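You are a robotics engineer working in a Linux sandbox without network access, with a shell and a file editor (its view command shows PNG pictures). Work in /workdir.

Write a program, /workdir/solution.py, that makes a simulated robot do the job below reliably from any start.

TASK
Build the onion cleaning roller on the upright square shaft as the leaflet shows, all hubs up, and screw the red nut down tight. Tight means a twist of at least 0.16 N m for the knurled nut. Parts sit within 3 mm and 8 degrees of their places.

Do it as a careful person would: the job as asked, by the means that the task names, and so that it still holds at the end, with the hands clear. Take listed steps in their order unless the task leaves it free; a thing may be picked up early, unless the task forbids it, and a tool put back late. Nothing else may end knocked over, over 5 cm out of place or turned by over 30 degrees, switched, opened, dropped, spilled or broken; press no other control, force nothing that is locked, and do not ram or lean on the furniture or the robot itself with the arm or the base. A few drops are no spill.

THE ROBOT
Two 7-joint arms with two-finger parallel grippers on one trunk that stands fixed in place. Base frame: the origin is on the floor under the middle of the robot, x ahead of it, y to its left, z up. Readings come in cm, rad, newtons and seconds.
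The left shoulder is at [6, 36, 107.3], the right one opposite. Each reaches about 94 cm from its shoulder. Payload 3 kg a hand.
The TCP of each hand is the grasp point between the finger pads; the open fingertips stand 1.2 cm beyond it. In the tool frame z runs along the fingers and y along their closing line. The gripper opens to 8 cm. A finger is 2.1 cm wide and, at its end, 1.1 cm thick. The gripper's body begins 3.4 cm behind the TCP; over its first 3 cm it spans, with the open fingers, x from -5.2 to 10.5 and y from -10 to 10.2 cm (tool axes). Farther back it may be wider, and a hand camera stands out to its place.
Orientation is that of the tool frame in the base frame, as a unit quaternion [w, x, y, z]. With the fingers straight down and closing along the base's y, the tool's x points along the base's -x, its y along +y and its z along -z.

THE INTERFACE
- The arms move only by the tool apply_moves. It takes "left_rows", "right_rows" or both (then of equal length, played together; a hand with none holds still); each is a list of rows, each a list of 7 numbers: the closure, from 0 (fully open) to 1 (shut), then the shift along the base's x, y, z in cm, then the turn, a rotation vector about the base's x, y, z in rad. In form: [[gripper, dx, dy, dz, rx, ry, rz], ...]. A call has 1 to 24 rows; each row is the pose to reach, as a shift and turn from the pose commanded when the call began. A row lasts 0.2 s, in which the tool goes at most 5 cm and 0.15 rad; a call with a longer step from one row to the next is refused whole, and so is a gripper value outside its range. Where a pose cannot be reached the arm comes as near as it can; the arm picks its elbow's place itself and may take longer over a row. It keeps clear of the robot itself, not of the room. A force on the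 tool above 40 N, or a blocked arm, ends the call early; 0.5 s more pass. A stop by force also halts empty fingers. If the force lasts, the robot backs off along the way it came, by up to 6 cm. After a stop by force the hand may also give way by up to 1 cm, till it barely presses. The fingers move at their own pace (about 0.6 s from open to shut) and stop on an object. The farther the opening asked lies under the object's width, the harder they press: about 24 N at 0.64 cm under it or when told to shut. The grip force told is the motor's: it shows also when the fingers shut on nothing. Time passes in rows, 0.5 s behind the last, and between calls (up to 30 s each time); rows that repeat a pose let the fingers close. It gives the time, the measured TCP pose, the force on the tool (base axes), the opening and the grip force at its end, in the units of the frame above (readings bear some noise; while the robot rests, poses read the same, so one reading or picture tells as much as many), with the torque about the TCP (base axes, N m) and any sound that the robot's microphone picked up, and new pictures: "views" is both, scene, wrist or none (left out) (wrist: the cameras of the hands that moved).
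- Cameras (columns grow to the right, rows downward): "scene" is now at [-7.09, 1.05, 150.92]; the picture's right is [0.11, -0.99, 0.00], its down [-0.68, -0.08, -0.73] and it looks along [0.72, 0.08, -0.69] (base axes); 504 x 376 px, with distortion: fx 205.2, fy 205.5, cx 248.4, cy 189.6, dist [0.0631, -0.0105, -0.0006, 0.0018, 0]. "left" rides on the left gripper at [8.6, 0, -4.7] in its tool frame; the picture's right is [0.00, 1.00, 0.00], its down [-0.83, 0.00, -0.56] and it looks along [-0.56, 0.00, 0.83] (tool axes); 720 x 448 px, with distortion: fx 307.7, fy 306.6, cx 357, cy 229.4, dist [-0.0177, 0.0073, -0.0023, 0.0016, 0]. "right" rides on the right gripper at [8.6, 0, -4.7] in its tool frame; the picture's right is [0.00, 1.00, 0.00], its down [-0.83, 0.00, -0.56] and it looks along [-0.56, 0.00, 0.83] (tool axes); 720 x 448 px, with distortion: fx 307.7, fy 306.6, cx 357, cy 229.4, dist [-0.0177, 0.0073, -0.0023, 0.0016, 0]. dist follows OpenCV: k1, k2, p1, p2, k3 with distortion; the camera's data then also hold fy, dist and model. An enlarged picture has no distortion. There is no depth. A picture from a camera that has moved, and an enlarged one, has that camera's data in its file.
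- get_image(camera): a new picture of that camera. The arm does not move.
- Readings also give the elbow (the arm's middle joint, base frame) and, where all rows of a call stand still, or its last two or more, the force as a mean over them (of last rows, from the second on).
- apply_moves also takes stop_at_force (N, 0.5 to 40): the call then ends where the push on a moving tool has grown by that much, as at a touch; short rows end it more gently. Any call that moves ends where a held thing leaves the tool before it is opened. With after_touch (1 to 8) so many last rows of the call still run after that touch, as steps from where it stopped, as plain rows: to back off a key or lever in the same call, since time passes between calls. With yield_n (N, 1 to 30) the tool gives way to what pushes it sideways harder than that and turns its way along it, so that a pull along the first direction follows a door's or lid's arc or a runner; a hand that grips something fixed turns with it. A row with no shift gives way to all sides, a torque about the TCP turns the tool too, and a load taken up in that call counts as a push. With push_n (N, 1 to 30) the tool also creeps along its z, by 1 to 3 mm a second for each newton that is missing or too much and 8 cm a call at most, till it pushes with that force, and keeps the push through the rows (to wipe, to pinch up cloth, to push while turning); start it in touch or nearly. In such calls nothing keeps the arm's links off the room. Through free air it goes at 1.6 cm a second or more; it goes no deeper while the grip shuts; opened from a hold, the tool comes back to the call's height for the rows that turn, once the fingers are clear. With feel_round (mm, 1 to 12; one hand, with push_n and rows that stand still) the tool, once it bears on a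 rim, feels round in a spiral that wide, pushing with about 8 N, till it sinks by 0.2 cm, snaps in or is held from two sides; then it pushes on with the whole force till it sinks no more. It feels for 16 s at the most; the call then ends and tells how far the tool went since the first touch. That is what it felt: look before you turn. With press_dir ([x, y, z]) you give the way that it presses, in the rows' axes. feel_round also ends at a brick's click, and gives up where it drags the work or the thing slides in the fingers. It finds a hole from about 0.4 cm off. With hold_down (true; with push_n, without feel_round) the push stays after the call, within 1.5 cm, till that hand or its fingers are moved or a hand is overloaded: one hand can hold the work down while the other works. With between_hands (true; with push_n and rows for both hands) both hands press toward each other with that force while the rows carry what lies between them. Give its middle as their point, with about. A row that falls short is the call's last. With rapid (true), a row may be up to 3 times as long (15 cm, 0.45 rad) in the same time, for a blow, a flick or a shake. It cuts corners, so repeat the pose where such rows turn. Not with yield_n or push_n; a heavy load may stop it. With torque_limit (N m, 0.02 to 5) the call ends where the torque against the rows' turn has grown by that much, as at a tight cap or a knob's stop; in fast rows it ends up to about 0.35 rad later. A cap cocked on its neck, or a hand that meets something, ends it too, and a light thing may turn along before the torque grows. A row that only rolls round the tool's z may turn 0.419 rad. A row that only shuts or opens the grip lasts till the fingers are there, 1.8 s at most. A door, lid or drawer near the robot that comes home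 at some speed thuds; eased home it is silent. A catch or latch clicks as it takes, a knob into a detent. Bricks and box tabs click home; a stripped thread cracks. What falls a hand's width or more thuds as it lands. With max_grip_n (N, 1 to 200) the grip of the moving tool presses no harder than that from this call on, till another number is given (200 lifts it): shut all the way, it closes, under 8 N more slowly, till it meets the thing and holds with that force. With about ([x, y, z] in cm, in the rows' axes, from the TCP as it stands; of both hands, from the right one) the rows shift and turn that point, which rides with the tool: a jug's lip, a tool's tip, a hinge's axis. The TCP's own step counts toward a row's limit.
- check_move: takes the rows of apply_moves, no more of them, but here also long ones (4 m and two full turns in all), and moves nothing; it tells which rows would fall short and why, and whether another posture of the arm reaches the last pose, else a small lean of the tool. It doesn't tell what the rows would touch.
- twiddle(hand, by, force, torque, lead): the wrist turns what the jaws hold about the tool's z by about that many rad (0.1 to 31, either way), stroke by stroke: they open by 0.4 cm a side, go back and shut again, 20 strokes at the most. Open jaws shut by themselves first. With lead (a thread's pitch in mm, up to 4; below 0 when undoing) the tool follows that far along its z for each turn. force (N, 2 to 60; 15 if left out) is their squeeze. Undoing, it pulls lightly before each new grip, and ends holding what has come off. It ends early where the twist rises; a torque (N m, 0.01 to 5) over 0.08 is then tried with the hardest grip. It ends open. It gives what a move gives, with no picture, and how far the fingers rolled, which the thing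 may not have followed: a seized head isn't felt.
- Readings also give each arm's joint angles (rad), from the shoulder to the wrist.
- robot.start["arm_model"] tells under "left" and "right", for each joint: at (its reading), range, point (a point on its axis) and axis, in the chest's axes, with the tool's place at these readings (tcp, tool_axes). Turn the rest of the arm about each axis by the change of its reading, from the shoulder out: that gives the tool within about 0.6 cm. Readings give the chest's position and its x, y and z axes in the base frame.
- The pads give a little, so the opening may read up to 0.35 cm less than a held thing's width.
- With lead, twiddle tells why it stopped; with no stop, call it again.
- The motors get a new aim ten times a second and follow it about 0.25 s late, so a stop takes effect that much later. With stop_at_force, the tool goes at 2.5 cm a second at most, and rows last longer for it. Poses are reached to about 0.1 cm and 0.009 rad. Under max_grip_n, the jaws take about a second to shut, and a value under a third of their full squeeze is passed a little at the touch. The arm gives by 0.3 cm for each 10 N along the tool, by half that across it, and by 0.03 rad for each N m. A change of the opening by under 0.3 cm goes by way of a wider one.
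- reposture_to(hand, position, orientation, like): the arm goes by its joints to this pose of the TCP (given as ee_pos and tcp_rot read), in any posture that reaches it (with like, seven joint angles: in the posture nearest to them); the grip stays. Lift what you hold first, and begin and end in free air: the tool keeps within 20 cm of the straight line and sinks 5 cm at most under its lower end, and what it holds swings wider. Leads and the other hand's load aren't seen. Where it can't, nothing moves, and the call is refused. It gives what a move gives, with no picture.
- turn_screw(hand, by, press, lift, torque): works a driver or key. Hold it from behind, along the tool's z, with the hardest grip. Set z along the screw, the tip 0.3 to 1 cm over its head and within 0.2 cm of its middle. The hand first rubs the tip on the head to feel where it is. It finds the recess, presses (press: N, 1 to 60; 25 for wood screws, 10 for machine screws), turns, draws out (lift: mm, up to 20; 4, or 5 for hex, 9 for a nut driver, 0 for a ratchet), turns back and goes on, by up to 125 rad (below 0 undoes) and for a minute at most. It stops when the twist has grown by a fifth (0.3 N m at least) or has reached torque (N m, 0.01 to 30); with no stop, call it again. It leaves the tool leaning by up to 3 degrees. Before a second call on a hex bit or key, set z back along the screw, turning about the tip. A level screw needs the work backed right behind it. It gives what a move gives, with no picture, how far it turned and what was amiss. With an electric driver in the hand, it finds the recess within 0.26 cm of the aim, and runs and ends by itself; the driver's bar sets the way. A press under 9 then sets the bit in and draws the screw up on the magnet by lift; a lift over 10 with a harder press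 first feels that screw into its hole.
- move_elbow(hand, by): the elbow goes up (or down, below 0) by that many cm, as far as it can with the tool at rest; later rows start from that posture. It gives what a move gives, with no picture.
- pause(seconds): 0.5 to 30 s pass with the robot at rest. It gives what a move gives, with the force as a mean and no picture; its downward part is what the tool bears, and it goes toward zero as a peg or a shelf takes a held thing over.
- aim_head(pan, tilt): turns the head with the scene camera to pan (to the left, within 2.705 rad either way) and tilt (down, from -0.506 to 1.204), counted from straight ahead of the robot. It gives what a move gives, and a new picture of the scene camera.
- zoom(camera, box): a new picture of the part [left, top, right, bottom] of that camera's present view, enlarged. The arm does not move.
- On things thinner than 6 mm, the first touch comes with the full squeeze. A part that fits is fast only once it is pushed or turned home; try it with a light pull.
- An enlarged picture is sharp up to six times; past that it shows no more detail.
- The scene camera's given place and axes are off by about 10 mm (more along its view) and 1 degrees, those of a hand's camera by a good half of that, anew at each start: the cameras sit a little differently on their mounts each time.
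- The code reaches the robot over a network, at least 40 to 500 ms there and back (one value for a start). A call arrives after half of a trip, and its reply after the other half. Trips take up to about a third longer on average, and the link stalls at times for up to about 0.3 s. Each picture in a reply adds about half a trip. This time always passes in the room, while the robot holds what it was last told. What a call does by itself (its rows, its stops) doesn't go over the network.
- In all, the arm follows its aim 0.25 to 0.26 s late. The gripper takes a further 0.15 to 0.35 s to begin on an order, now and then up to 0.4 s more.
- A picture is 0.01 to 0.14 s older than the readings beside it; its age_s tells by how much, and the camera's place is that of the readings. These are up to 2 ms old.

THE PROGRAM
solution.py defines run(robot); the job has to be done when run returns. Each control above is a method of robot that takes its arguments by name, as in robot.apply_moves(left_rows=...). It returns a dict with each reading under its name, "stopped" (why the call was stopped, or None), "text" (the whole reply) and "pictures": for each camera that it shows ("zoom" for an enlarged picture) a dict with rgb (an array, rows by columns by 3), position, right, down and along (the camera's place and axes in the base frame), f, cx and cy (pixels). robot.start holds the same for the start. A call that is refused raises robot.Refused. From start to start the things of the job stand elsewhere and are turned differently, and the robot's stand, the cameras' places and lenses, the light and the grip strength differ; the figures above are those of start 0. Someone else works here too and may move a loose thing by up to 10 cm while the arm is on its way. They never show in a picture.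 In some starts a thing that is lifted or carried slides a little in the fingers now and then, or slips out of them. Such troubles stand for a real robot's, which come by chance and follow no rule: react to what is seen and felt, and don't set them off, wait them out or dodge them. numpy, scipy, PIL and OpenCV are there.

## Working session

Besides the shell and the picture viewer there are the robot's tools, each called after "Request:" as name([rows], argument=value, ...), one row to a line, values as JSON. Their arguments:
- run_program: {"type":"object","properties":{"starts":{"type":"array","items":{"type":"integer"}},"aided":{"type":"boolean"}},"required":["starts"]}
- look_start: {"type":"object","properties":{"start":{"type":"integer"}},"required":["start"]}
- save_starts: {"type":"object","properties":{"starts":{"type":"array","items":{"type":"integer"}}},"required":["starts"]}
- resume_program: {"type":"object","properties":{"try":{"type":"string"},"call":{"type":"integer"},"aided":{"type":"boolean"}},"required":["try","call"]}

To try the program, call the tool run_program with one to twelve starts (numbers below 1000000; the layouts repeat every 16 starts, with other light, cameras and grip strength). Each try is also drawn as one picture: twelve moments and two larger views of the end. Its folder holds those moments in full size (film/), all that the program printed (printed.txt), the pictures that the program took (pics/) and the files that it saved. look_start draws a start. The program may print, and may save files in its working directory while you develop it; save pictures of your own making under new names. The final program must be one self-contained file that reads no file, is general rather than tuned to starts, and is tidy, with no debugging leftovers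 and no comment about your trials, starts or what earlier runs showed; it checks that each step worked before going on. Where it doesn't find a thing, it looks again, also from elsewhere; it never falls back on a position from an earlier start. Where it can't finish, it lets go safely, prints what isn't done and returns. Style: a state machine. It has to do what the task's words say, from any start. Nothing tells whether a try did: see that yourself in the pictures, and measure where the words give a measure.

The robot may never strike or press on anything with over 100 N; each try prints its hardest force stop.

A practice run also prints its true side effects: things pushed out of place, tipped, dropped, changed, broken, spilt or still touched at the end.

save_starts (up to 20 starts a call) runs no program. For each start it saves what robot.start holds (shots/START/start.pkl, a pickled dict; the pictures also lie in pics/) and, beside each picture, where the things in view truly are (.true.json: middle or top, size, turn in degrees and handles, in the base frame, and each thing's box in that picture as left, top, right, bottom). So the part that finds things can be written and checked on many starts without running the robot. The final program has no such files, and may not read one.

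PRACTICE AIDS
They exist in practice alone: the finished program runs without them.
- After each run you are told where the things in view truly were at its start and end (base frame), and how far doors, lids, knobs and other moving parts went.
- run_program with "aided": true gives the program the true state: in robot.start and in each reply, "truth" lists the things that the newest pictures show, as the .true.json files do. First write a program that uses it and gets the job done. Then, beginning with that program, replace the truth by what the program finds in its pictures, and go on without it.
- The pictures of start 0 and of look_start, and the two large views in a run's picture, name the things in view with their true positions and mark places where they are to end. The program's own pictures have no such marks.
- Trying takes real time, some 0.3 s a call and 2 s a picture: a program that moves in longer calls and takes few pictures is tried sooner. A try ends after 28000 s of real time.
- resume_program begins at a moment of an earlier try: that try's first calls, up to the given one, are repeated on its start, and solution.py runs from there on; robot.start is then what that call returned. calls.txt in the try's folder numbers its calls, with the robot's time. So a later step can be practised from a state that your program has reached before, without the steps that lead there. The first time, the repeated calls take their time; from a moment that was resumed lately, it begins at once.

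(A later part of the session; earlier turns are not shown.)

```bash
cd /workdir && cat src/10_base.py src/20_parts.py
```

```text
"""Builds the onion cleaning roller on its shaft and screws the knurled nut down.

The hand cameras are calibrated on the four screws of the shaft's base plate. Each part is
then found, gripped from above, measured in the fingers, threaded on the shaft and let go to
slide home. Lengths are in cm, angles in rad, all in the robot's base frame.
"""
from collections import Counter
from contextlib import suppress
from copy import copy
from dataclasses import dataclass
from enum import Enum, auto
from itertools import islice

import cv2
import numpy as np
from scipy.optimize import least_squares
from scipy.spatial.transform import Rotation


# ----------------------------------------------------------------------------- the kit

@dataclass(frozen=True)
class Kind:
    """A kind of part; heights count from its underside."""
    name: str
    colour: str
    radius: float
    height: float
    grip_radius: float
    shoulder: float     # the fingertips stay above this height
    waist: float        # the height of the outline that is seen from above
    face: float         # the radius at which its top face shows its colour
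    square: bool        # whether its bore is square


BEARING = Kind("ball bearing", "red", 2.1, 1.2, 2.1, 0.0, 1.2, 1.5, False)
FLANGE = Kind("end flange", "dark", 2.9, 1.3, 1.5, 0.33, 0.3, 1.3, True)
BLUE = Kind("blue star", "blue", 4.1, 1.8, 1.6, 0.8, 0.9, 1.3, True)
YELLOW = Kind("yellow star", "yellow", 4.1, 1.8, 1.6, 0.8, 0.9, 1.3, True)
SPACER = Kind("white spacer", "pale", 1.5, 1.1, 1.5, 0.0, 1.0, 1.3, False)
PULLEY = Kind("drive pulley", "yellow", 2.6, 1.6, 2.6, 0.0, 1.1, 1.9, True)
NUT = Kind("knurled nut", "red", 1.6, 1.6, 1.6, 0.3, 1.1, 1.0, False)
KINDS = (BEARING, FLANGE, BLUE, YELLOW, SPACER, PULLEY, NUT)
STEPS = (BEARING, FLANGE, BLUE, SPACER, YELLOW, SPACER, BLUE, SPACER, YELLOW, SPACER, BLUE,
         FLANGE, BEARING, SPACER, PULLEY, NUT)

# The base plate and its shaft; heights count from the table.
PLATE_HALF, PLATE_TOP = 5.4, 1.0
SCREW_HALF, SCREW_TOP = 4.2, 1.25
SEAT, SQUARE_TOP, STUD_TOP = 2.4, 22.9, 24.9
THREAD_PITCH_MM, TWIST, SQUEEZE = 1.25, 0.23, 25
WORK_AREA = (18.5, 31.0)    # how far from the table's middle a part may be put, in depth and sideways
CORNERS = np.array([[1, 1, 0], [-1, 1, 0], [-1, -1, 0], [1, -1, 0]], float)

# The leaflet's board, and its drawings as (across, up the board, +1 yellow or -1 blue).
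BOARD_WIDTH, BOARD_LENGTH, BOARD_LEAN = 42.0, 30.4, np.radians(30)
DRAWINGS = ((-16.2, 4.5, 1), (14.0, 4.0, 1), (12.1, 4.0, -1), (15.9, 4.0, -1), (-16.3, 8.5, 1),
            (-8.1, 10.7, -1), (-8.1, 8.4, 1), (-0.2, 8.4, -1), (-16.2, 17.4, 1), (-16.2, 14.9, -1),
            (-8.2, 15.3, 1), (-0.1, 17.4, -1), (-0.1, 15.0, 1), (7.9, 15.3, -1), (15.9, 17.4, 1),
            (15.9, 14.9, -1), (7.9, 24.0, -1), (15.9, 21.7, -1))

# The gripper, in its tool frame.
FINGERTIP, FINGER_HALF, PALM, OPENING = 1.2, 1.05, 3.4, 8.0
CAMERA_PLACE = np.array([8.58, 0.0, -4.66])
CAMERA_AXES = np.array([[0, 1, 0], [-0.8267, 0, -0.5626], [-0.5626, 0, 0.8267]]).T
MOUNT_PLAY = np.array([2.5, 2.5, 3.5, 0.05, 0.05, 0.05])    # the most that a camera may be off its place
DOWN = np.diag([-1.0, 1.0, -1.0])
UP = np.array([0.0, 0.0, 1.0])
HANDS = ("left", "right")
PLAIN_POSTURE = [0.0, -0.2, 0.0, 2.1, 0.0, 1.3, 0.0]


# ----------------------------------------------------------------------------- geometry

def turn(vector):
    """Rotation matrices of rotation vectors."""
    vector = np.asarray(vector, float)
    flat = Rotation.from_rotvec(vector.reshape(-1, 3)).as_matrix()
    return flat.reshape(vector.shape[:-1] + (3, 3))


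def turn_z(angle):
    return turn(np.multiply.outer(angle, UP))


def rotation_vector(matrix):
    flat = Rotation.from_matrix(matrix.reshape(-1, 3, 3)).as_rotvec()
    return flat.reshape(matrix.shape[:-2] + (3,))


def wrap(angle, period=2 * np.pi):
    return (angle + period / 2) % period - period / 2


def tool_axes(pose):
    """Tool axes of poses (x, y, z, yaw, roll, lean); a positive lean raises the camera."""
    angles = np.asarray(pose, float)[..., 3:]
    flat = Rotation.from_euler("ZXY", angles.reshape(-1, 3)).as_matrix() @ DOWN
    return flat.reshape(angles.shape[:-1] + (3, 3))


def pose_of(position, axes):
    return np.r_[position, Rotation.from_matrix(axes @ DOWN).as_euler("ZXY")]


def raised(pose, by):
    return pose + np.r_[0, 0, by, 0, 0, 0]


def apart(poses, others):
    """How far poses lie apart, with a turn counted as the arc that it sweeps at 8 cm."""
    return np.linalg.norm((poses - others) * [1, 1, 1, 8, 8, 8], axis=-1)


def level_grid(centre, half, step):
    """Points of a level square, rows along x and columns along y."""
    ticks = np.arange(-round(half / step), round(half / step) + 1) * step
    x, y = np.meshgrid(ticks, ticks, indexing="ij")
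    return np.asarray(centre, float) + np.stack([x, y, 0 * x], -1)


def ramp(value, low, high):
    return np.clip((value - low) / (high - low), 0, 1).astype(np.float32)


def ring_mean(image, inner, outer, step):
    """The mean of a map over a ring round each of its points."""
    reach = int(outer / step) + 1
    radius = np.hypot(*np.mgrid[-reach:reach + 1, -reach:reach + 1]) * step
    kernel = ramp(radius, inner - step / 2, inner + step / 2) * ramp(radius, outer + step / 2,
                                                                     outer - step / 2)
    return cv2.filter2D(image, -1, kernel / kernel.sum(), borderType=cv2.BORDER_CONSTANT)


def peak(score):
    return np.unravel_index(np.argmax(score), score.shape)


# ----------------------------------------------------------------------------- pictures

class View:
    """A picture with its camera; mount is the camera's shift and turn from its given place."""

    def __init__(self, picture, mount=np.zeros(6)):
        self.picture = picture
        self.log = np.log(np.asarray(picture["rgb"], np.float32) + 10)
        axes = np.array([picture["right"], picture["down"], picture["along"]], float).T
        self.given_axes = Rotation.from_matrix(axes).as_matrix()
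        self.given_place = np.array(picture["position"], float)
        self.focal = np.array([picture["f"], picture.get("fy", picture["f"])], float)
        self.middle = np.array([picture["cx"], picture["cy"]], float)
        self.size = np.array(self.log.shape[1::-1])
        self.remount(mount)

    def remount(self, mount):
        self.place = self.given_place + self.given_axes @ mount[:3]
        self.axes = self.given_axes @ turn(mount[3:])

    def tool(self):
        """The TCP and the tool's axes of the hand that took the picture."""
        axes = Rotation.from_matrix(self.given_axes @ CAMERA_AXES.T).as_matrix()
        return self.given_place - axes @ CAMERA_PLACE, axes

    def fingers(self, opening):
        """The pixels that the hand's own fingers cover."""
        tcp, axes = self.tool()
        mask = np.zeros(self.log.shape[:2], np.uint8)
        profile = ((-0.05, 1.3), (1.3, 1.3), (3.0, -3.0), (0.1, -3.0))
        for side in (-1, 1):
            corners = np.array([(x, side * (opening / 2 + y), z) for x in (-1.1, 1.1) for y, z in profile])
            pixels = self.project(tcp + corners @ axes.T).astype(np.int32)
            cv2.fillConvexPoly(mask, cv2.convexHull(pixels), 1)
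        return mask > 0

    def project(self, points):
        local = (points - self.place) @ self.axes
        flat = np.clip(local[..., :2] / np.maximum(local[..., 2:], 1e-3), -1.7, 1.7)
        if self.picture.get("dist") is not None:
            k1, k2, p1, p2, k3 = self.picture["dist"]
            x, y = flat[..., 0], flat[..., 1]
            r = x * x + y * y
            gain = 1 + r * (k1 + r * (k2 + r * k3))
            flat = np.stack([x * gain + 2 * p1 * x * y + p2 * (r + 2 * x * x),
                             y * gain + p1 * (r + 2 * y * y) + 2 * p2 * x * y], -1)
        return flat * self.focal + self.middle

    def shows(self, points):
        pixel = self.project(points)
        return np.all((pixel >= 1) & (pixel <= self.size - 2), -1)

    def sample(self, points, image=None):
        """The picture's log colours, or a map of the same size, at a 2-D array of points."""
        pixel = self.project(points).astype(np.float32)
        return cv2.remap(self.log if image is None else image, pixel, None, cv2.INTER_LINEAR)

    def tint(self, window):
        """Log colours against the median of their surroundings."""
        rgb = np.ascontiguousarray(self.picture["rgb"], np.uint8)
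        return self.log - np.log(cv2.medianBlur(rgb, window | 1).astype(np.float32) + 10)


def tealness(tint):
    red, green, blue = np.moveaxis(tint, -1, 0)
    return ramp(green - red, 0.12, 0.24) * ramp(np.abs(blue - green - 0.05), 0.3, 0.18)


def yellowness(tint):
    return (tint[..., 0] + tint[..., 1]) / 2 - tint[..., 2]


def find_plate(views):
    """The rough middle of the teal base plate's top, or None."""
    step, best, found = 0.5, 0.6, None
    maps = [tealness(view.tint(view.size[0] // 5)) for view in views]
    for height in np.arange(56.0, 96.0, 2.0):
        grid = level_grid([55, 0, height], 75, step)
        score = 0
        for view, teal in zip(views, maps):
            flat = view.sample(grid, teal)
            score = score + np.maximum(ring_mean(flat, 3.2, 5.2, step) - ring_mean(flat, 8, 10, step)
                                       - ring_mean(flat, 0, 2.3, step) / 2 - 0.3, 0)
        if score.max() > best:
            best, found = score.max(), grid[peak(score)]
    return found


def find_screws(view, middle):
    """Pixels of three or four of the base plate's screws, each with its direction from the middle."""
    step = 0.035
    grid = level_grid(middle, 9.5, step)
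    flat, shown = view.sample(grid), view.shows(grid)
    radius = np.linalg.norm(grid - middle, axis=-1)
    zones = shown & (radius > 8), shown & (np.abs(radius - 4.1) < 0.9)
    if min(zone.sum() for zone in zones) < 2000:
        return []
    green, grey = cv2.GaussianBlur(flat[..., 1] - flat[..., 0], (0, 0), 2), flat.mean(-1)
    table, plate = (np.median(green[zone]) for zone in zones)
    teal = ramp((green - table) / max(plate - table, 0.05), 0.25, 0.45) * shown
    socket = ring_mean(grey, 0.3, 0.46, step) - ring_mean(grey, 0, 0.22, step)
    socket *= cv2.dilate(np.uint8(ring_mean(teal, 0.65, 0.95, step) > 0.75), np.ones((9, 9)))
    spots = []
    while socket.max() > 0.15 and len(spots) < 4:
        offset = np.linalg.norm(grid - grid[peak(socket)], axis=-1)
        weight = np.maximum(socket - 0.7 * socket.max(), 0) * (offset < 0.4)
        spots.append(np.einsum("ij,ijk->k", weight, grid) / weight.sum())
        socket *= offset > 6
    if len(spots) < 3:
        return []
    diagonal = max(((one, other) for one in spots for other in spots),
                   key=lambda pair: np.linalg.norm(pair[0] - pair[1]))
    arms = spots - np.mean(diagonal, 0)
    if np.abs(np.linalg.norm(arms, axis=1) / (SCREW_HALF * np.sqrt(2)) - 1).max() > 0.18:
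        return []
    away = middle - view.place
    along, beside, _ = (arms @ turn_z(np.arctan2(away[1], away[0]))).T
    clear = (along < 0) | (np.abs(beside) > 1.9)    # not half hidden by the shaft
    return [(np.arctan2(arms[index, 1], arms[index, 0]), view.project(spots[index]))
            for index in np.flatnonzero(clear)]


def calibrate(sightings, middle):
    """Fits a camera's mount to its (view, screws) of the plate.

    Returns the mount, the middle of the screws, the plate's yaw and the misfit in pixels.
    """
    yaw = wrap(sightings[0][1][0][0] - np.pi / 4, np.pi / 2)

    def misfit(guess):
        errors = []
        for view, screws in sightings:
            view.remount(guess[:6])
            index = [round((angle - yaw - np.pi / 4) / (np.pi / 2)) % 4 for angle, _ in screws]
            points = guess[6:9] + (CORNERS[index] * SCREW_HALF) @ turn_z(guess[9]).T
            error = view.project(points) - [pixel for _, pixel in screws]
            errors.extend((error - 0.8 * error.mean(0)).ravel())    # the arm's own error is common
        return np.r_[errors, guess[:6] / MOUNT_PLAY * 0.8]

    first = least_squares(misfit, np.r_[np.zeros(6), middle, yaw])
    fit = least_squares(misfit, first.x, loss="cauchy", f_scale=0.4)
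    return fit.x[:6], fit.x[6:9], fit.x[9], np.median(np.abs(fit.fun[:-6]))


def board_points(board, across, up):
    """Points on the leaflet's board; board is the middle of its foot and the yaw it leans to."""
    back = np.array([np.cos(board[3]), np.sin(board[3]), 0])
    slope = back * np.sin(BOARD_LEAN) + UP * np.cos(BOARD_LEAN)
    return board[:3] + np.multiply.outer(across, np.cross(back, UP)) + np.multiply.outer(up, slope)


def find_board(views, foot, near=None):
    """Where the leaflet stands, by the blue and yellow of its drawings; near is an earlier guess."""
    maps = [np.clip(cv2.GaussianBlur(yellowness(view.tint(41)), (0, 0), 1.5), -0.2, 0.2) / 0.2
            for view in views]
    if near is None:
        step, grid, yaws = 0.5, level_grid(foot, 70, 0.5), np.radians(np.arange(0, 360, 1.5))
    else:
        step, grid = 0.25, level_grid(np.r_[near[:2], foot[2]], 30, 0.25)
        yaws = near[3] + np.radians(np.arange(-6, 6.1, 0.75))
    layers = {}
    for _, up, _ in DRAWINGS:
        points = grid + UP * up * np.cos(BOARD_LEAN)
        layers[up] = (sum(view.sample(points, tint) for view, tint in zip(views, maps))
                      / np.maximum(sum(view.shows(points) for view in views), 2)).astype(np.float32)
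    best, found = 0.2 * len(DRAWINGS), near
    for yaw in yaws:
        score = 0
        for across, up, sign in DRAWINGS:
            shift = board_points(np.r_[0, 0, 0, yaw], across, up) / step
            warp = np.array([[1, 0, -shift[1]], [0, 1, -shift[0]]])
            score = score + sign * cv2.warpAffine(layers[up], warp, grid.shape[:2])
        if score.max() > best:
            best, found = score.max(), np.r_[grid[peak(score)], yaw]
    return found
# ----------------------------------------------------------------------------- finding parts

@dataclass(eq=False)
class Part:
    """A loose part; place is the middle of its underside."""
    kind: Kind
    place: np.ndarray
    score: float = 0.0
    axes: np.ndarray = None


def colour_maps(tint):
    """How much each point has each colour of the kit, from its log colours against the table's."""
    bright, yellow = tint.mean(-1), yellowness(tint)
    red = tint[..., 0] - tint[..., 1]
    plain = ramp(np.abs(yellow), 0.3, 0.15) * ramp(np.abs(red), 0.22, 0.12)
    return {
        "blue": ramp(-yellow, 0.25, 0.5),
        "yellow": ramp(yellow, 0.3, 0.55) * ramp(red / np.maximum(yellow, 0.1), 0.9, 0.6),
        "red": ramp(red, 0.15, 0.35) * ramp(red / np.maximum(yellow, 0.1), 0.7, 1.1),
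        "dark": ramp(-bright, 0.3, 0.55) * ramp(np.abs(yellow), 0.4, 0.25) * ramp(red, 0.3, 0.2),
        "pale": plain * ramp(bright, -0.55, -0.35),
    }


def table_colour(view, centre):
    """The table's log colour round a point, or the picture's own where that is out of view."""
    points = level_grid(centre, 13, 0.5)
    colours = view.sample(points)[view.shows(points) & (np.abs(points - centre).max(-1) > 6.2)]
    if len(colours) < 40:
        colours = view.log[::4, ::4].reshape(-1, 3)
    return np.median(colours[colours.mean(1) >= np.percentile(colours.mean(1), 40)], 0)


def part_scores(tint, shown, step):
    """For each kind, a map of how well a part with its middle at each point fits the colours."""
    bright = tint.mean(-1)
    dim = np.where(shown, -bright, np.median(-bright[shown]) if shown.any() else 0)
    shade = cv2.medianBlur(np.uint8(np.clip(dim, 0, 0.35) * 500), int(13 / step) | 1) / np.float32(500)
    maps = {name: value * shown for name, value in colour_maps(tint + shade[..., None]).items()}

    def mean(name, inner, outer):
        return ring_mean(maps[name], inner, outer, step)

    def alone(radius):
        return ramp(mean("pale", radius + 0.7, radius + 1.4), 0.3, 0.6)

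    def star(colour):
        arms = mean(colour, 2.9, 3.7)
        return ((mean(colour, 1.1, 2.3) - mean(colour, 4.6, 5.4) - mean(colour, 0, 0.4) / 8)
                * ramp(arms, 0.12, 0.25) * ramp(arms, 0.95, 0.8) * alone(4.1))

    sectors = []
    for angle in np.arange(12) * np.pi / 6:
        def shifted(radius):
            warp = np.array([[1, 0, radius * np.cos(angle) / step],
                             [0, 1, radius * np.sin(angle) / step]])
            return cv2.warpAffine(bright, warp, bright.shape[::-1])
        sectors.append(shifted(1.25) - (shifted(0.6) + shifted(2.0)) / 2)
    white_ring = np.sort(sectors, 0)[1:7].mean(0)
    return {
        BLUE: star("blue"),
        YELLOW: star("yellow"),
        PULLEY: (mean("yellow", 1.2, 2.4) - 2.5 * mean("yellow", 3.1, 3.9)) * alone(2.6),
        FLANGE: (mean("dark", 0, 3.0) - mean("dark", 3.3, 4.0)) * alone(2.9),
        NUT: (mean("red", 0.55, 1.3) - 2 * mean("red", 1.9, 2.6)) * alone(1.6),
        BEARING: 1.2 * (mean("red", 1.35, 1.7) - 1.5 * mean("red", 0, 1.0)
                        - mean("red", 2.3, 3.0)) * alone(2.1),
        SPACER: (white_ring / (np.abs(white_ring) + 0.06) * alone(1.5)
                 * ramp(mean("pale", 1.05, 1.45), 0.6, 0.9)),
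    }


def find_parts(view, room, centre, half, opening):
    """The loose parts that a picture shows on the table within half of centre."""
    step = 0.15
    grid = level_grid(np.r_[centre[:2], room.table + 1.2], half + 6, step)
    tint = view.sample(grid) - table_colour(view, room.inward(centre, 5))
    shown = (view.shows(grid) & ~room.hidden(view.place, grid)
             & (view.sample(grid, np.uint8(view.fingers(opening))) == 0))
    found = []
    for kind, score in part_scores(tint, shown, step).items():
        while score.max() > 0.62:
            spot = grid[peak(score)]
            place = spot + (spot - view.place) * (1.2 - kind.waist) / (view.place[2] - spot[2])
            if np.abs(place - centre)[:2].max() < half:
                found.append(Part(kind, np.r_[place[:2], room.table], score.max()))
            score = score * (np.linalg.norm(grid - spot, axis=-1) > 1.6 * kind.radius)
    return distinct(found)


def distinct(parts, older=()):
    """The best of each group of sightings that would overlap; older ones give way to all others."""
    kept = []
    for part in [*sorted(parts, key=lambda part: -part.score), *older]:
        if all(np.linalg.norm(part.place - other.place) > 0.6 * (part.kind.radius + other.kind.radius)
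               for other in kept):
            kept.append(part)
    return kept


def colour_share(view, room, kind, place):
    """How much of the near side of its top face has the part's colour, were it at this place."""
    toward = view.place - place
    angles = np.arctan2(toward[1], toward[0]) + np.linspace(-1.6, 1.6, 21)
    ring = place + np.c_[kind.face * np.cos(angles), kind.face * np.sin(angles), kind.height + 0 * angles]
    tint = view.sample(ring[None]) - table_colour(view, room.foot)
    return colour_maps(tint)[kind.colour].mean()


# ----------------------------------------------------------------------------- measuring parts

STAR_ARM = np.array([(0.92, -1.76), (1.68, -2.15), (2.61, -2.40), (3.46, -2.27), (3.65, -2.07),
                     (3.61, -1.85), (2.77, -1.60), (2.22, -1.30), (1.80, -0.91)])


def edge(corners, height, face, hole=False, spacing=0.22):
    """Rows of point, tangent, face normal and wall normal along an anticlockwise level outline."""
    rows = []
    for start, end in zip(corners[:-1], corners[1:]):
        length = np.linalg.norm(end - start)
        along = (end - start) / length
        wall = np.zeros(2) if hole else np.array([along[1], -along[0]])
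        count = max(1, round(length / spacing))
        for share in (np.arange(count) + 0.5) / count:
            rows.append([np.r_[start + share * (end - start), height], np.r_[along, 0],
                         face * UP, np.r_[wall, 0]])
    return rows


def circle(radius, height, face, hole=False):
    angles = np.linspace(0, 2 * np.pi, 41)
    return edge(radius * np.c_[np.cos(angles), np.sin(angles)], height, face, hole, spacing=9)


def square_hole(height):
    corners = CORNERS[[0, 1, 2, 3, 0], :2] * 0.765
    return edge(corners, height, 1, True, 0.11) + edge(corners, 0, -1, True, 0.11)


def star_edges():
    rows = square_hole(1.8) + circle(1.575, 1.8, 1)
    for angle in np.arange(8) * np.pi / 4:
        arm = STAR_ARM @ turn_z(angle)[:2, :2].T
        rows += edge(arm, 0.8, 1, spacing=0.5) + edge(arm, 0, -1, spacing=0.5)
    return rows


OUTLINES = {kind: np.array(rows, np.float32) for kind, rows in {
    BEARING: (circle(2.02, 1.2, 1) + circle(2.04, 0, -1) + circle(1.75, 1.2, 1, True)
              + circle(1.26, 1.2, 1, True) + circle(1.04, 1.2, 1, True)),
    FLANGE: square_hole(1.3) + circle(1.5, 1.3, 1) + circle(2.88, 0.33, 1) + circle(2.87, 0, -1),
    BLUE: star_edges(),
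    YELLOW: star_edges(),
    SPACER: circle(1.46, 1.1, 1) + circle(1.45, 0, -1) + circle(1.04, 1.1, 1, True),
    PULLEY: square_hole(1.6) + circle(2.56, 1.6, 1) + circle(2.55, 0, -1),
    NUT: circle(1.49, 1.6, 1) + circle(1.48, 0.5, -1) + circle(0.42, 1.6, 1, True),
}.items()}


def edge_map(view, blur, hidden):
    """The picture's edge tensor at a blur in pixels, scaled to steps of log colour."""
    smooth = cv2.GaussianBlur(view.log, (0, 0), blur)
    scale = np.hypot(blur, 1.2) * 2.5 / 8
    across, down = (cv2.Sobel(smooth, -1, *order) * scale for order in ((1, 0), (0, 1)))
    tensor = np.stack([(across * across - down * down).mean(-1), (2 * across * down).mean(-1)], -1)
    return (tensor * (~hidden)[..., None]).astype(np.float32)


def edge_scores(view, tensor, kind, places, axes):
    """How well the outline lies on the picture's edges, for many poses of a part."""
    eye = np.einsum("nji,nj->ni", axes, view.place - places).astype(np.float32)
    point, tangent, face, wall = np.moveaxis(OUTLINES[kind], 1, 0)
    visible = np.zeros((len(places), len(point)), bool)
    for normal in (face, wall):
        visible |= eye @ normal.T > np.sum(point * normal, -1) + 0.1
    to_world = np.swapaxes(axes, 1, 2)
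    pixel = view.project(point @ to_world + places[:, None])
    along = view.project((point + 0.02 * tangent) @ to_world + places[:, None]) - pixel
    along /= np.linalg.norm(along, axis=-1, keepdims=True) + 1e-9
    value = cv2.remap(tensor, pixel.astype(np.float32), None, cv2.INTER_LINEAR)
    step = np.sqrt(np.maximum(value[..., 0] * (along[..., 1] ** 2 - along[..., 0] ** 2)
                              - value[..., 1] * 2 * along[..., 0] * along[..., 1], 0))
    return np.sum(step / (step + 0.12) * visible, 1) / np.maximum(visible.sum(1), 1)


def fit_part(view, kind, place, axes, spread, frame=np.eye(3), hidden=None):
    """Finds a part's pose near a guess by laying its outline on the picture's edges.

    spread bounds the shifts along the frame's axes, the tilts about its x and y and the spin
    about the part's own axis. Returns the middle of its underside, its axes and the score.
    """
    random = np.random.default_rng(0)
    spread = np.asarray(spread, float) * np.r_[np.ones(5), kind.square]
    hidden = np.zeros(view.log.shape[:2], bool) if hidden is None else hidden
    pixels_per_cm = view.focal[0] / np.linalg.norm(view.place - place)
    middle = place + axes[:, 2] * kind.height / 2

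    def poses(guesses):
        turned = turn(guesses[:, 3:5] @ frame[:, :2].T) @ axes @ turn_z(guesses[:, 5])
        return middle + guesses[:, :3] @ frame.T - turned[:, :, 2] * kind.height / 2, turned

    guesses = random.uniform(-1, 1, (4000, 6)) * spread
    for blur in (0.1, 0.08, 0.06, 0.045, 0.035, 0.028, 0.022, 0.018, 0.015, 0.015, 0.015, 0.015):
        tensor = edge_map(view, max(blur * pixels_per_cm, 0.7), hidden)
        scores = edge_scores(view, tensor, kind, *poses(guesses))
        best = guesses[np.argsort(-scores)[:40]]
        pick = random.integers(0, 40, (3, 500))
        jitter = random.normal(0, blur, (500, 6)) * [0.5, 0.5, 0.5, 0.25, 0.25, 0.3]
        stride = (best[pick[1]] - best[pick[2]]) * random.uniform(0, 0.7, (500, 1))
        guesses = np.r_[best, best[pick[0] // 2] + stride + jitter]
        guesses[:, :5] = np.clip(guesses[:, :5], -spread[:5], spread[:5])
        guesses[:, 5] *= kind.square
    places, turned = poses(best[:1])
    return places[0], turned[0], scores.max()
```

```bash
cd /workdir && cat src/30_arm.py src/40_plan.py src/50_hand.py
```

```text
# ----------------------------------------------------------------------------- the room and the arms

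def box_distance(points, half):
    """Distance from points, given in a box's own frame, to the box."""
    beyond = np.abs(points) - half
    return np.linalg.norm(np.maximum(beyond, 0), axis=-1) + np.minimum(beyond.max(-1), 0)


def post_distance(points, foot, radius, height):
    """Distance from points to an upright cylinder."""
    local = points - foot
    return box_distance(np.stack([np.hypot(local[..., 0], local[..., 1]), local[..., 2]], -1),
                        np.array([radius, height]))


class Room:
    """What is known of the table: the shaft with its stack, the leaflet and the loose parts."""

    def __init__(self, foot, board):
        self.foot = foot
        self.yaw = board[3]
        self.board = board
        self.stack = SEAT
        self.stack_radius = 2.9
        self.parts = []

    @property
    def table(self):
        return self.foot[2]

    @property
    def axes(self):
        """The table's axes: those of the base plate, with the first pointing at the leaflet."""
        return turn_z(self.board[3] + wrap(self.yaw - self.board[3], np.pi / 2))

    @property
    def back(self):
        """The level direction from the table's front to its back."""
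        return self.axes[:, 0]

    @property
    def middle(self):
        return self.foot + 8 * self.back

    def inward(self, point, by):
        """A point moved toward the table's middle."""
        offset = self.middle - point
        return point + offset * by / max(np.linalg.norm(offset), by)

    def on_shaft(self, height):
        return self.foot + UP * height

    def board_frame(self):
        origin = board_points(self.board, 0.0, 0.0)
        across, up = (board_points(self.board, *unit) - origin for unit in np.eye(2))
        return origin + up * BOARD_LENGTH / 2, np.c_[across, up, np.cross(across, up)]

    def fixture_distance(self, points):
        """Distance from points to the shaft and what is on it."""
        return np.minimum(post_distance(points, self.foot, 1.0, STUD_TOP),
                          post_distance(points, self.foot, self.stack_radius, self.stack))

    def board_distance(self, points):
        """Distance from points to the leaflet, and to the wall taken to stand close behind it."""
        middle, axes = self.board_frame()
        half = np.array([BOARD_WIDTH / 2, BOARD_LENGTH / 2, 0.3])
        behind = (points - self.board[:3]) @ self.back
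        return np.minimum(box_distance((points - middle) @ axes + [0, 0, 0.3], half), 23 - behind)

    def clutter_distance(self, points, but=None):
        """Distance from points to the base plate and the loose parts."""
        distance = box_distance((points - self.foot) @ turn_z(self.yaw),
                                np.array([PLATE_HALF, PLATE_HALF, SCREW_TOP]))
        for part in self.parts:
            if part is not but:
                distance = np.minimum(distance, post_distance(points, part.place, part.kind.radius,
                                                              part.kind.height))
        return distance

    def is_free(self, places, part):
        """Whether the part could lie at all these places, with room round it and no nearer an edge."""
        spans = np.abs((np.r_[[part.place], places] - self.middle) @ self.axes)[:, :2]
        places = places + UP * 0.5
        distance = np.minimum(self.clutter_distance(places, part), self.board_distance(places))
        return distance.min() > part.kind.radius + 0.5 and np.all(spans <= np.maximum(spans[0], WORK_AREA))

    def hidden(self, eye, points):
        """Which points near the table lie on the base plate, or behind the leaflet or the stack."""
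        covered = np.abs((points - self.foot) @ turn_z(self.yaw))[..., :2].max(-1) < 2.5
        middle, axes = self.board_frame()
        start, end = (eye - middle) @ axes, (points - middle) @ axes
        share = start[2] / np.where(start[2] == end[..., 2], 1e-9, start[2] - end[..., 2])
        crossing = start[:2] + share[..., None] * (end[..., :2] - start[:2])
        covered |= ((share > 0) & (share < 1.03)
                    & np.all(np.abs(crossing) < [BOARD_WIDTH / 2, BOARD_LENGTH / 2 + 0.5], -1))
        for height in np.arange(SEAT, min(STUD_TOP + 0.5, eye[2] - self.table - 1), 0.7):
            share = (self.table + height - eye[2]) / (points[..., 2:] - eye[2])
            crossing = eye + share * (points - eye) - self.foot
            radius = self.stack_radius + 0.3 if height < self.stack else 1.0
            covered |= np.hypot(crossing[..., 0], crossing[..., 1]) < radius
        return covered


# Balls (x, y, z, radius) that cover the hand, in the tool frame.
HAND_BALLS = np.array(
    [(x, y, z, 3) for x in (-2.4, 2.4) for y in np.linspace(-7.1, 7.1, 6) for z in (-6.4, -9)]
    + [(0, y, z, r) for side in (-1, 1) for y, z, r in ((8.8 * side, -4.8, 1.4), (8 * side, -7.6, 3),
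                                                        (6 * side, -12.5, 3.2))]
    + [(8.8, 0, -6.2, 2.1), (6.3, 0, -7.2, 1.2), (0, 0, -13, 5), (0, 0, -19.7, 5.6), (0, 0, -23.7, 6)], float)
# Balls (along the wrist's axis, along the forearm, radius) that cover the forearm, from the wrist.
FOREARM_BALLS = np.array([(0, 0, 6), (4, 0, 6), (8.5, 0, 6), (9.5, -5, 4.8), (9, -8, 4.8),
                          (8.5, -11, 4.8), (8, -14, 5), (5, -18, 5.6), (0, -22, 6.3), (0, -28, 6.3)], float)


def finger_balls(opening):
    """Balls that cover both fingers."""
    one = [(x, 0.55, z, 0.55) for x in (-0.6, 0, 0.6) for z in (0.65, -0.2)]
    one += [(0, 1.0, -1.3, 1.2), (0, 1.5, -2.6, 1.4)]
    return np.array([(x, side * (y + opening / 2), z, r) for x, y, z, r in one for side in (-1, 1)])


def part_balls(kind, place, axes):
    """Balls that cover a part with this pose."""
    angles = np.arange(8) * np.pi / 4
    ring = np.c_[np.cos(angles), np.sin(angles), 0 * angles] * (kind.radius - 0.9)
    return np.c_[place + (ring + UP * kind.height / 2) @ axes.T, np.full(8, 1.0)]


class Arm:
    """One arm's kinematics, for many postures at a time."""

    def __init__(self, start, hand):
        model = start["arm_model"][hand]
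        chest, origin = np.array(start["chest axes"]).T, np.array(start["chest position"])
        self.inward = 1.0 if hand == "right" else -1.0
        self.zero, self.limits = np.array(model["at"]), np.array(model["range"])
        self.points = np.array(model["point"]) @ chest.T + origin
        self.axes = np.array(model["axis"]) @ chest.T
        self.axes /= np.linalg.norm(self.axes, axis=1, keepdims=True)
        self.tcp = chest @ model["tcp"] + origin
        self.tool = Rotation.from_matrix(chest @ np.array(model["tool_axes"]).T).as_matrix()
        self.shoulder = self.points[1]

    def forward(self, joints):
        """The TCP, the tool's axes, and each joint's point and axis."""
        turns = turn(self.axes * (joints - self.zero)[..., None])
        rotation, shift = np.tile(np.eye(3), (len(joints), 1, 1)), np.zeros((len(joints), 3))
        points, axes = [], []
        for index, (point, axis) in enumerate(zip(self.points, self.axes)):
            points.append(rotation @ point + shift)
            axes.append(rotation @ axis)
            rotation = rotation @ turns[:, index]
            shift = points[-1] - rotation @ point
        return rotation @ self.tcp + shift, rotation @ self.tool, np.stack(points, 1), np.stack(axes, 1)

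    def toward(self, joints, poses):
        """The least joint motion toward poses, as the arm itself moves."""
        tcp, tool, points, axes = self.forward(joints)
        jacobian = np.concatenate([np.cross(axes, tcp[:, None] - points) / 100, axes], -1)
        error = np.c_[(poses[:, :3] - tcp) / 100,
                      rotation_vector(tool_axes(poses) @ np.swapaxes(tool, 1, 2))]
        normal = np.swapaxes(jacobian, 1, 2) @ jacobian + 1e-5 * np.eye(6)
        change = (jacobian @ np.linalg.solve(normal, error[..., None]))[..., 0]
        return joints + change / np.maximum(np.abs(change).max(1, keepdims=True) / 0.4, 1)

    def balls(self, joints, in_hand):
        """Centres and radii of the balls that cover the arm; in_hand come first."""
        tcp, tool, points, axes = self.forward(joints)
        hand = np.r_[in_hand, HAND_BALLS]
        forearm = points[:, 4] - points[:, 3]
        along = axes[:, 4] * np.sign(np.sum(axes[:, 4] * forearm, -1, keepdims=True))
        centres = [tcp[:, None] + hand[:, :3] @ np.swapaxes(tool, 1, 2),
                   points[:, 4, None] + FOREARM_BALLS[:, :1] * self.inward * axes[:, 5, None]
                   + FOREARM_BALLS[:, 1:2] * along[:, None],
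                   points[:, 3, None] + np.array([[-6], [0], [6]]) * axes[:, 3, None]]
        return np.concatenate(centres, 1), np.r_[hand[:, 3], FOREARM_BALLS[:, 2], 6.5, 6.5, 6.5]

    def slack(self, joints, poses):
        """How far the postures are from the joints' ends and from a stretched arm, in rad."""
        tcp = self.forward(joints)[0]
        ends = np.minimum(joints - self.limits[:, 0], self.limits[:, 1] - joints).min(1)
        reached = np.linalg.norm(tcp - poses[:, :3], axis=1) < 0.8
        return np.where(reached, np.minimum(ends - 0.12, joints[:, 3] - 0.62), -1.0)
# ----------------------------------------------------------------------------- planning

TRAVEL = STUD_TOP + 5.5     # the TCP's height over the table when it crosses the shaft
HOVER = 7.0                 # how far the hand stands off a part while it looks at it
FINGER_GAP = 0.7            # between each open finger and the part
LEANS = (0.0, 0.15, 0.3, 0.45, 0.6, 0.75)


def leg(start, end, stride, swing):
    """Evenly spaced poses from start, left out, to end, with steps of at most stride and swing."""
    change = end - start
    yaw, roll, lean = np.moveaxis(np.abs(change[..., 3:]), -1, 0)
    steps = max(np.linalg.norm(change[..., :3], axis=-1).max() / stride,
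                np.hypot(yaw + lean, roll).max() / swing, 1)
    return [start + change * share for share in np.linspace(0, 1, int(np.ceil(steps)) + 1)[1:]]


def backed_off(poses, by):
    """Poses drawn back along the tool's own axis."""
    shift = tool_axes(poses)[..., 2] * by
    return poses - np.concatenate([shift, 0 * shift], -1)


def aloft(poses, height):
    """Poses lifted straight up to a height, where they lie under it."""
    lifted = np.array(poses, float)
    lifted[..., 2] = np.maximum(lifted[..., 2], height)
    return lifted


def grip_poses(kind, place, yaws, leans):
    """Poses that hold a part by the fingertips, with their lowest corners just over its shoulder."""
    poses = np.c_[np.zeros((len(yaws), 3)), yaws, 0 * yaws, leans]
    across = -0.9 * leans
    height = kind.shoulder + 0.2 + (FINGER_HALF - np.abs(across)) * np.abs(np.sin(leans))
    tip = np.c_[across, 0 * across, FINGERTIP + 0 * across]
    poses[:, :3] = place + np.outer(height, UP) - np.einsum("nij,nj->ni", tool_axes(poses), tip)
    return poses


def drag_points(part, direction):
    """Where a fingertip may draw a part along: in its bore, or on a star's two foremost arms."""
    points = [UP * (part.kind.height - 0.4)]
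    if part.kind in (BLUE, YELLOW):
        arms = turn_z(np.arange(8) * np.pi / 4) @ [2.95, -2.0, part.kind.shoulder - 0.2] @ part.axes.T
        points.extend(arms[np.argsort(arms @ direction)[-2:]])
    return part.place + points


def touch_poses(point, yaws, leans, sides):
    """Poses that set the edge of one open finger on a point."""
    poses = np.c_[np.zeros((len(yaws), 3)), yaws, 0 * yaws, leans]
    tip = np.c_[0.15 - FINGER_HALF + 0 * sides, sides * (OPENING / 2 + 0.55), FINGERTIP + 0 * sides]
    poses[:, :3] = point - np.einsum("nij,nj->ni", tool_axes(poses), tip)
    return poses


def viewpoints(points, yaws, tilts, aims, heights):
    """Poses whose camera, at heights over the points, sees them along aims in its own frame."""
    tools = turn(tilts) @ turn_z(yaws) @ DOWN
    rays = np.einsum("nij,nj->ni", tools @ CAMERA_AXES, aims)
    places = points + rays * (heights / np.minimum(rays[:, 2], -0.1))[:, None] - tools @ CAMERA_PLACE
    poses = np.c_[places, Rotation.from_matrix(tools @ DOWN).as_euler("ZXY")]
    poses[:, 3] = yaws + wrap(poses[:, 3] - yaws)
    return poses


def information(poses, points):
    """What seeing the points from each pose tells of the camera's mount and of their own place."""
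    tools = tool_axes(poses)
    axes = tools @ CAMERA_AXES
    local = (points - (poses[:, :3] + tools @ CAMERA_PLACE)[:, None]) @ axes
    square = np.sum(local ** 2, -1)[..., None, None]
    across = (np.eye(3) - local[..., None] * local[..., None, :] / square) / np.sqrt(square)
    slopes = np.concatenate([across, np.cross(across, local[..., None, :]) / 10,
                             across @ np.swapaxes(axes, 1, 2)[:, None]], -1)
    return np.einsum("npij,npik->njk", slopes, slopes) / 3e-4 ** 2


def combinations(*choices):
    return tuple(grid.ravel() for grid in np.meshgrid(*choices))


class Rehearsal:
    """Plays many ways of one arm in thought, and drops those that are tight or out of reach."""

    def __init__(self, hand, room, idle, costs, board_gap):
        self.arm, self.room, self.idle, self.board_gap = hand.arm, room, idle, board_gap
        self.costs = np.array(costs, float)
        self.alive = np.arange(len(self.costs))
        self.joints = np.tile(hand.joints, (len(self.costs), 1))
        self.ways = [np.tile(hand.pose, (len(self.costs), 1))]
        self.least = np.full(len(self.costs), 1.5)
        self.floors = None

    def clearance(self, joints, in_hand, part, on_shaft):
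        """The room to spare round each of the arm's balls; part is the one that it may touch."""
        centres, radii = self.arm.balls(joints, in_hand)
        room, bulk = self.room, np.arange(len(radii)) >= len(in_hand)
        height = centres[..., 2] - room.table
        spare = np.where(bulk, height - 0.6, np.inf)
        spare = np.minimum(spare, room.board_distance(centres) - self.board_gap)
        spare = np.minimum(spare, np.linalg.norm(centres - self.idle, axis=-1) - 17)
        if not on_shaft:
            spare = np.minimum(spare, room.fixture_distance(centres) - 0.5)
        low = height - radii < 4
        spare[low] = np.minimum(spare[low], room.clutter_distance(centres[low], part) - 0.25)
        return spare - radii

    def margins(self, joints, poses, *what):
        return np.c_[self.clearance(joints, *what), 6 * self.arm.slack(joints, poses)]

    def go(self, poses, in_hand, part=None, on_shaft=False):
        """Adds a straight leg to each way; no way may get tighter than the arm stands now."""
        start, end = self.ways[-1], np.broadcast_to(poses, self.ways[-1].shape)
        self.ways.append(end)
        if not len(self.alive) or np.abs(end - start).max() < 1e-6:
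            return self
        what = in_hand, part, on_shaft
        if self.floors is None:
            self.floors = np.minimum(self.margins(self.joints[:1], start[:1], *what) - 0.1, 0)
        for step in leg(start, end, 3.5, 0.25):
            before, target = self.joints[self.alive], step[self.alive]
            joints = self.arm.toward(self.arm.toward(before, target), target)
            margins = self.margins(joints, target, *what)
            self.joints[self.alive] = joints
            self.costs[self.alive] += 0.15 * np.linalg.norm(joints - before, axis=1)
            self.least[self.alive] = np.minimum(self.least[self.alive], margins.min(1))
            self.alive = self.alive[np.all(margins > self.floors, 1)]
            if not len(self.alive):
                break
        return self

    def travel(self, poses, in_hand, part=None):
        """Adds a way to poses: straight where they are near, else over the shaft's height."""
        start, height = self.ways[-1], self.room.table + TRAVEL
        near = (apart(poses, start) < 5)[:, None]
        self.go(np.where(near, start, aloft(start, height)), in_hand, part)
        self.go(np.where(near, start, aloft(poses, height)), in_hand, part)
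        return self.go(poses, in_hand, part)

    def ranked(self):
        """The ways that are left, the cheapest first, each as its waypoints and its last posture."""
        for index in self.alive[np.argsort((self.costs - self.least)[self.alive])]:
            yield [poses[index] for poses in self.ways[1:]], self.joints[index]

    def best(self):
        """The waypoints of the cheapest way, or None."""
        return next((way for way, _ in self.ranked()), None)
# ----------------------------------------------------------------------------- one hand

class Hand:
    """Moves one hand and takes its pictures."""

    def __init__(self, robot, name):
        self.robot, self.name = robot, name
        self.arm = Arm(robot.start, name)
        self.mount = np.zeros(6)
        self.shaft = None       # the shaft's foot and yaw as this hand's camera measured them
        self.closure = 0.0
        self.pose = np.zeros(6)     # as commanded
        self.read(robot.start)
        self.reset()

    def read(self, reply):
        w, x, y, z = reply[f"{self.name}_tcp_rot"]
        self.measured = pose_of(reply[f"{self.name}_ee_pos"], Rotation.from_quat([x, y, z, w]).as_matrix())
        self.measured[3] = self.pose[3] + wrap(self.measured[3] - self.pose[3])
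        self.joints = np.array(reply[f"{self.name}_joint angles"], float)
        self.opening = reply[f"{self.name}_gripper_width"]

    def reset(self):
        """Takes the measured pose for the commanded one."""
        self.pose, self.readings = self.measured, 1

    def imagined(self, pose, joints):
        """This hand as it would stand at a pose, in a posture near the given one."""
        hand = copy(self)
        for _ in range(3):
            joints = self.arm.toward(joints[None], pose[None])[0]
        hand.pose, hand.joints = pose, joints
        return hand

    def yaws(self, step):
        """Yaws that span the range of the wrist's last joint."""
        sense = np.sign(self.arm.forward(self.joints[None])[3][0, 6, 2])
        middle = round(sense * (self.arm.limits[6].mean() - self.joints[6]) / step)
        return self.pose[3] + step * (middle + np.arange(-round(3.6 / step), round(3.6 / step) + 1))

    def play(self, poses, **options):
        """Plays poses as rows; tells whether the last one was reached."""
        poses, start = np.array(poses), self.pose
        turns = rotation_vector(tool_axes(poses) @ tool_axes(start).T)
        rows = np.c_[np.full(len(poses), self.closure), poses[:, :3] - start[:3], turns]
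        reply = self.robot.apply_moves(**{f"{self.name}_rows": rows.tolist()}, **options)
        self.pose = poses[-1]
        self.read(reply)
        reached = not reply["stopped"] and apart(self.measured, self.pose) < 0.8
        if reached:     # the mean of the arm's small errors corrects what is taken to be commanded
            self.readings = min(self.readings + 1, 8)
            self.pose = self.pose + (self.measured - self.pose) / self.readings
        else:
            self.reset()
        if "row's line" in (reply["stopped"] or ""):
            line = poses[-1] - start
            self.pose = start + line * ((self.measured - start)[:3] @ line[:3]) / (line[:3] @ line[:3])
        return reached

    def follow(self, waypoints, stride=4.0, **options):
        """Goes through the waypoints in straight legs; tells whether it got to the last one."""
        left = [pose for pose, before in zip(waypoints, [self.pose, *waypoints])
                if apart(pose, before) > 0.05]
        while left:
            poses = []
            while left and len(poses) < 20:
                steps = leg(poses[-1] if poses else self.pose, left[0], stride, 0.135)
                if len(poses) + len(steps) <= 20:
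                    steps.append(left.pop(0))
                poses = (poses + steps)[:20]
            poses += poses[-1:] * (0 if left or options else 2)     # lets the arm come to rest
            if not self.play(poses, **options):
                return False
        return True

    def unwind(self):
        """Brings the elbow back over the arm, with the tool staying where it is."""
        x, y, z, w = Rotation.from_matrix(tool_axes(self.pose)).as_quat()
        with suppress(self.robot.Refused):
            self.read(self.robot.reposture_to(hand=self.name, position=self.pose[:3].tolist(),
                                              orientation=[w, x, y, z], like=PLAIN_POSTURE))
            self.reset()

    def aim_fingers(self, opening):
        """Sets the opening for the moves that follow."""
        self.closure = float(np.clip(1 - opening / OPENING, 0, 1))

    def set_fingers(self, opening):
        self.aim_fingers(opening)
        return self.play([self.pose])

    def look(self):
        return View(self.robot.get_image(camera=self.name)["pictures"][self.name], self.mount)

    def look_close(self, point, span):
        """An enlarged picture that shows span cm, top to bottom, round a point."""
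        lens = self.robot.start["pictures"][self.name]
        size = np.array(np.shape(lens["rgb"])[1::-1])
        local = ((point - self.measured[:3]) @ tool_axes(self.measured) - CAMERA_PLACE) @ CAMERA_AXES
        local = (local - self.mount[:3]) @ turn(self.mount[3:])
        half = np.clip(span / 2 * lens["f"] / local[2], 38, size[1] / 2 - 2) * np.array([1.6, 1])
        middle = np.clip(local[:2] / local[2] * lens["f"] + [lens["cx"], lens["cy"]], half, size - half)
        box = np.r_[middle - half, middle + half].tolist()
        return View(self.robot.zoom(camera=self.name, box=box)["pictures"]["zoom"], self.mount)
```

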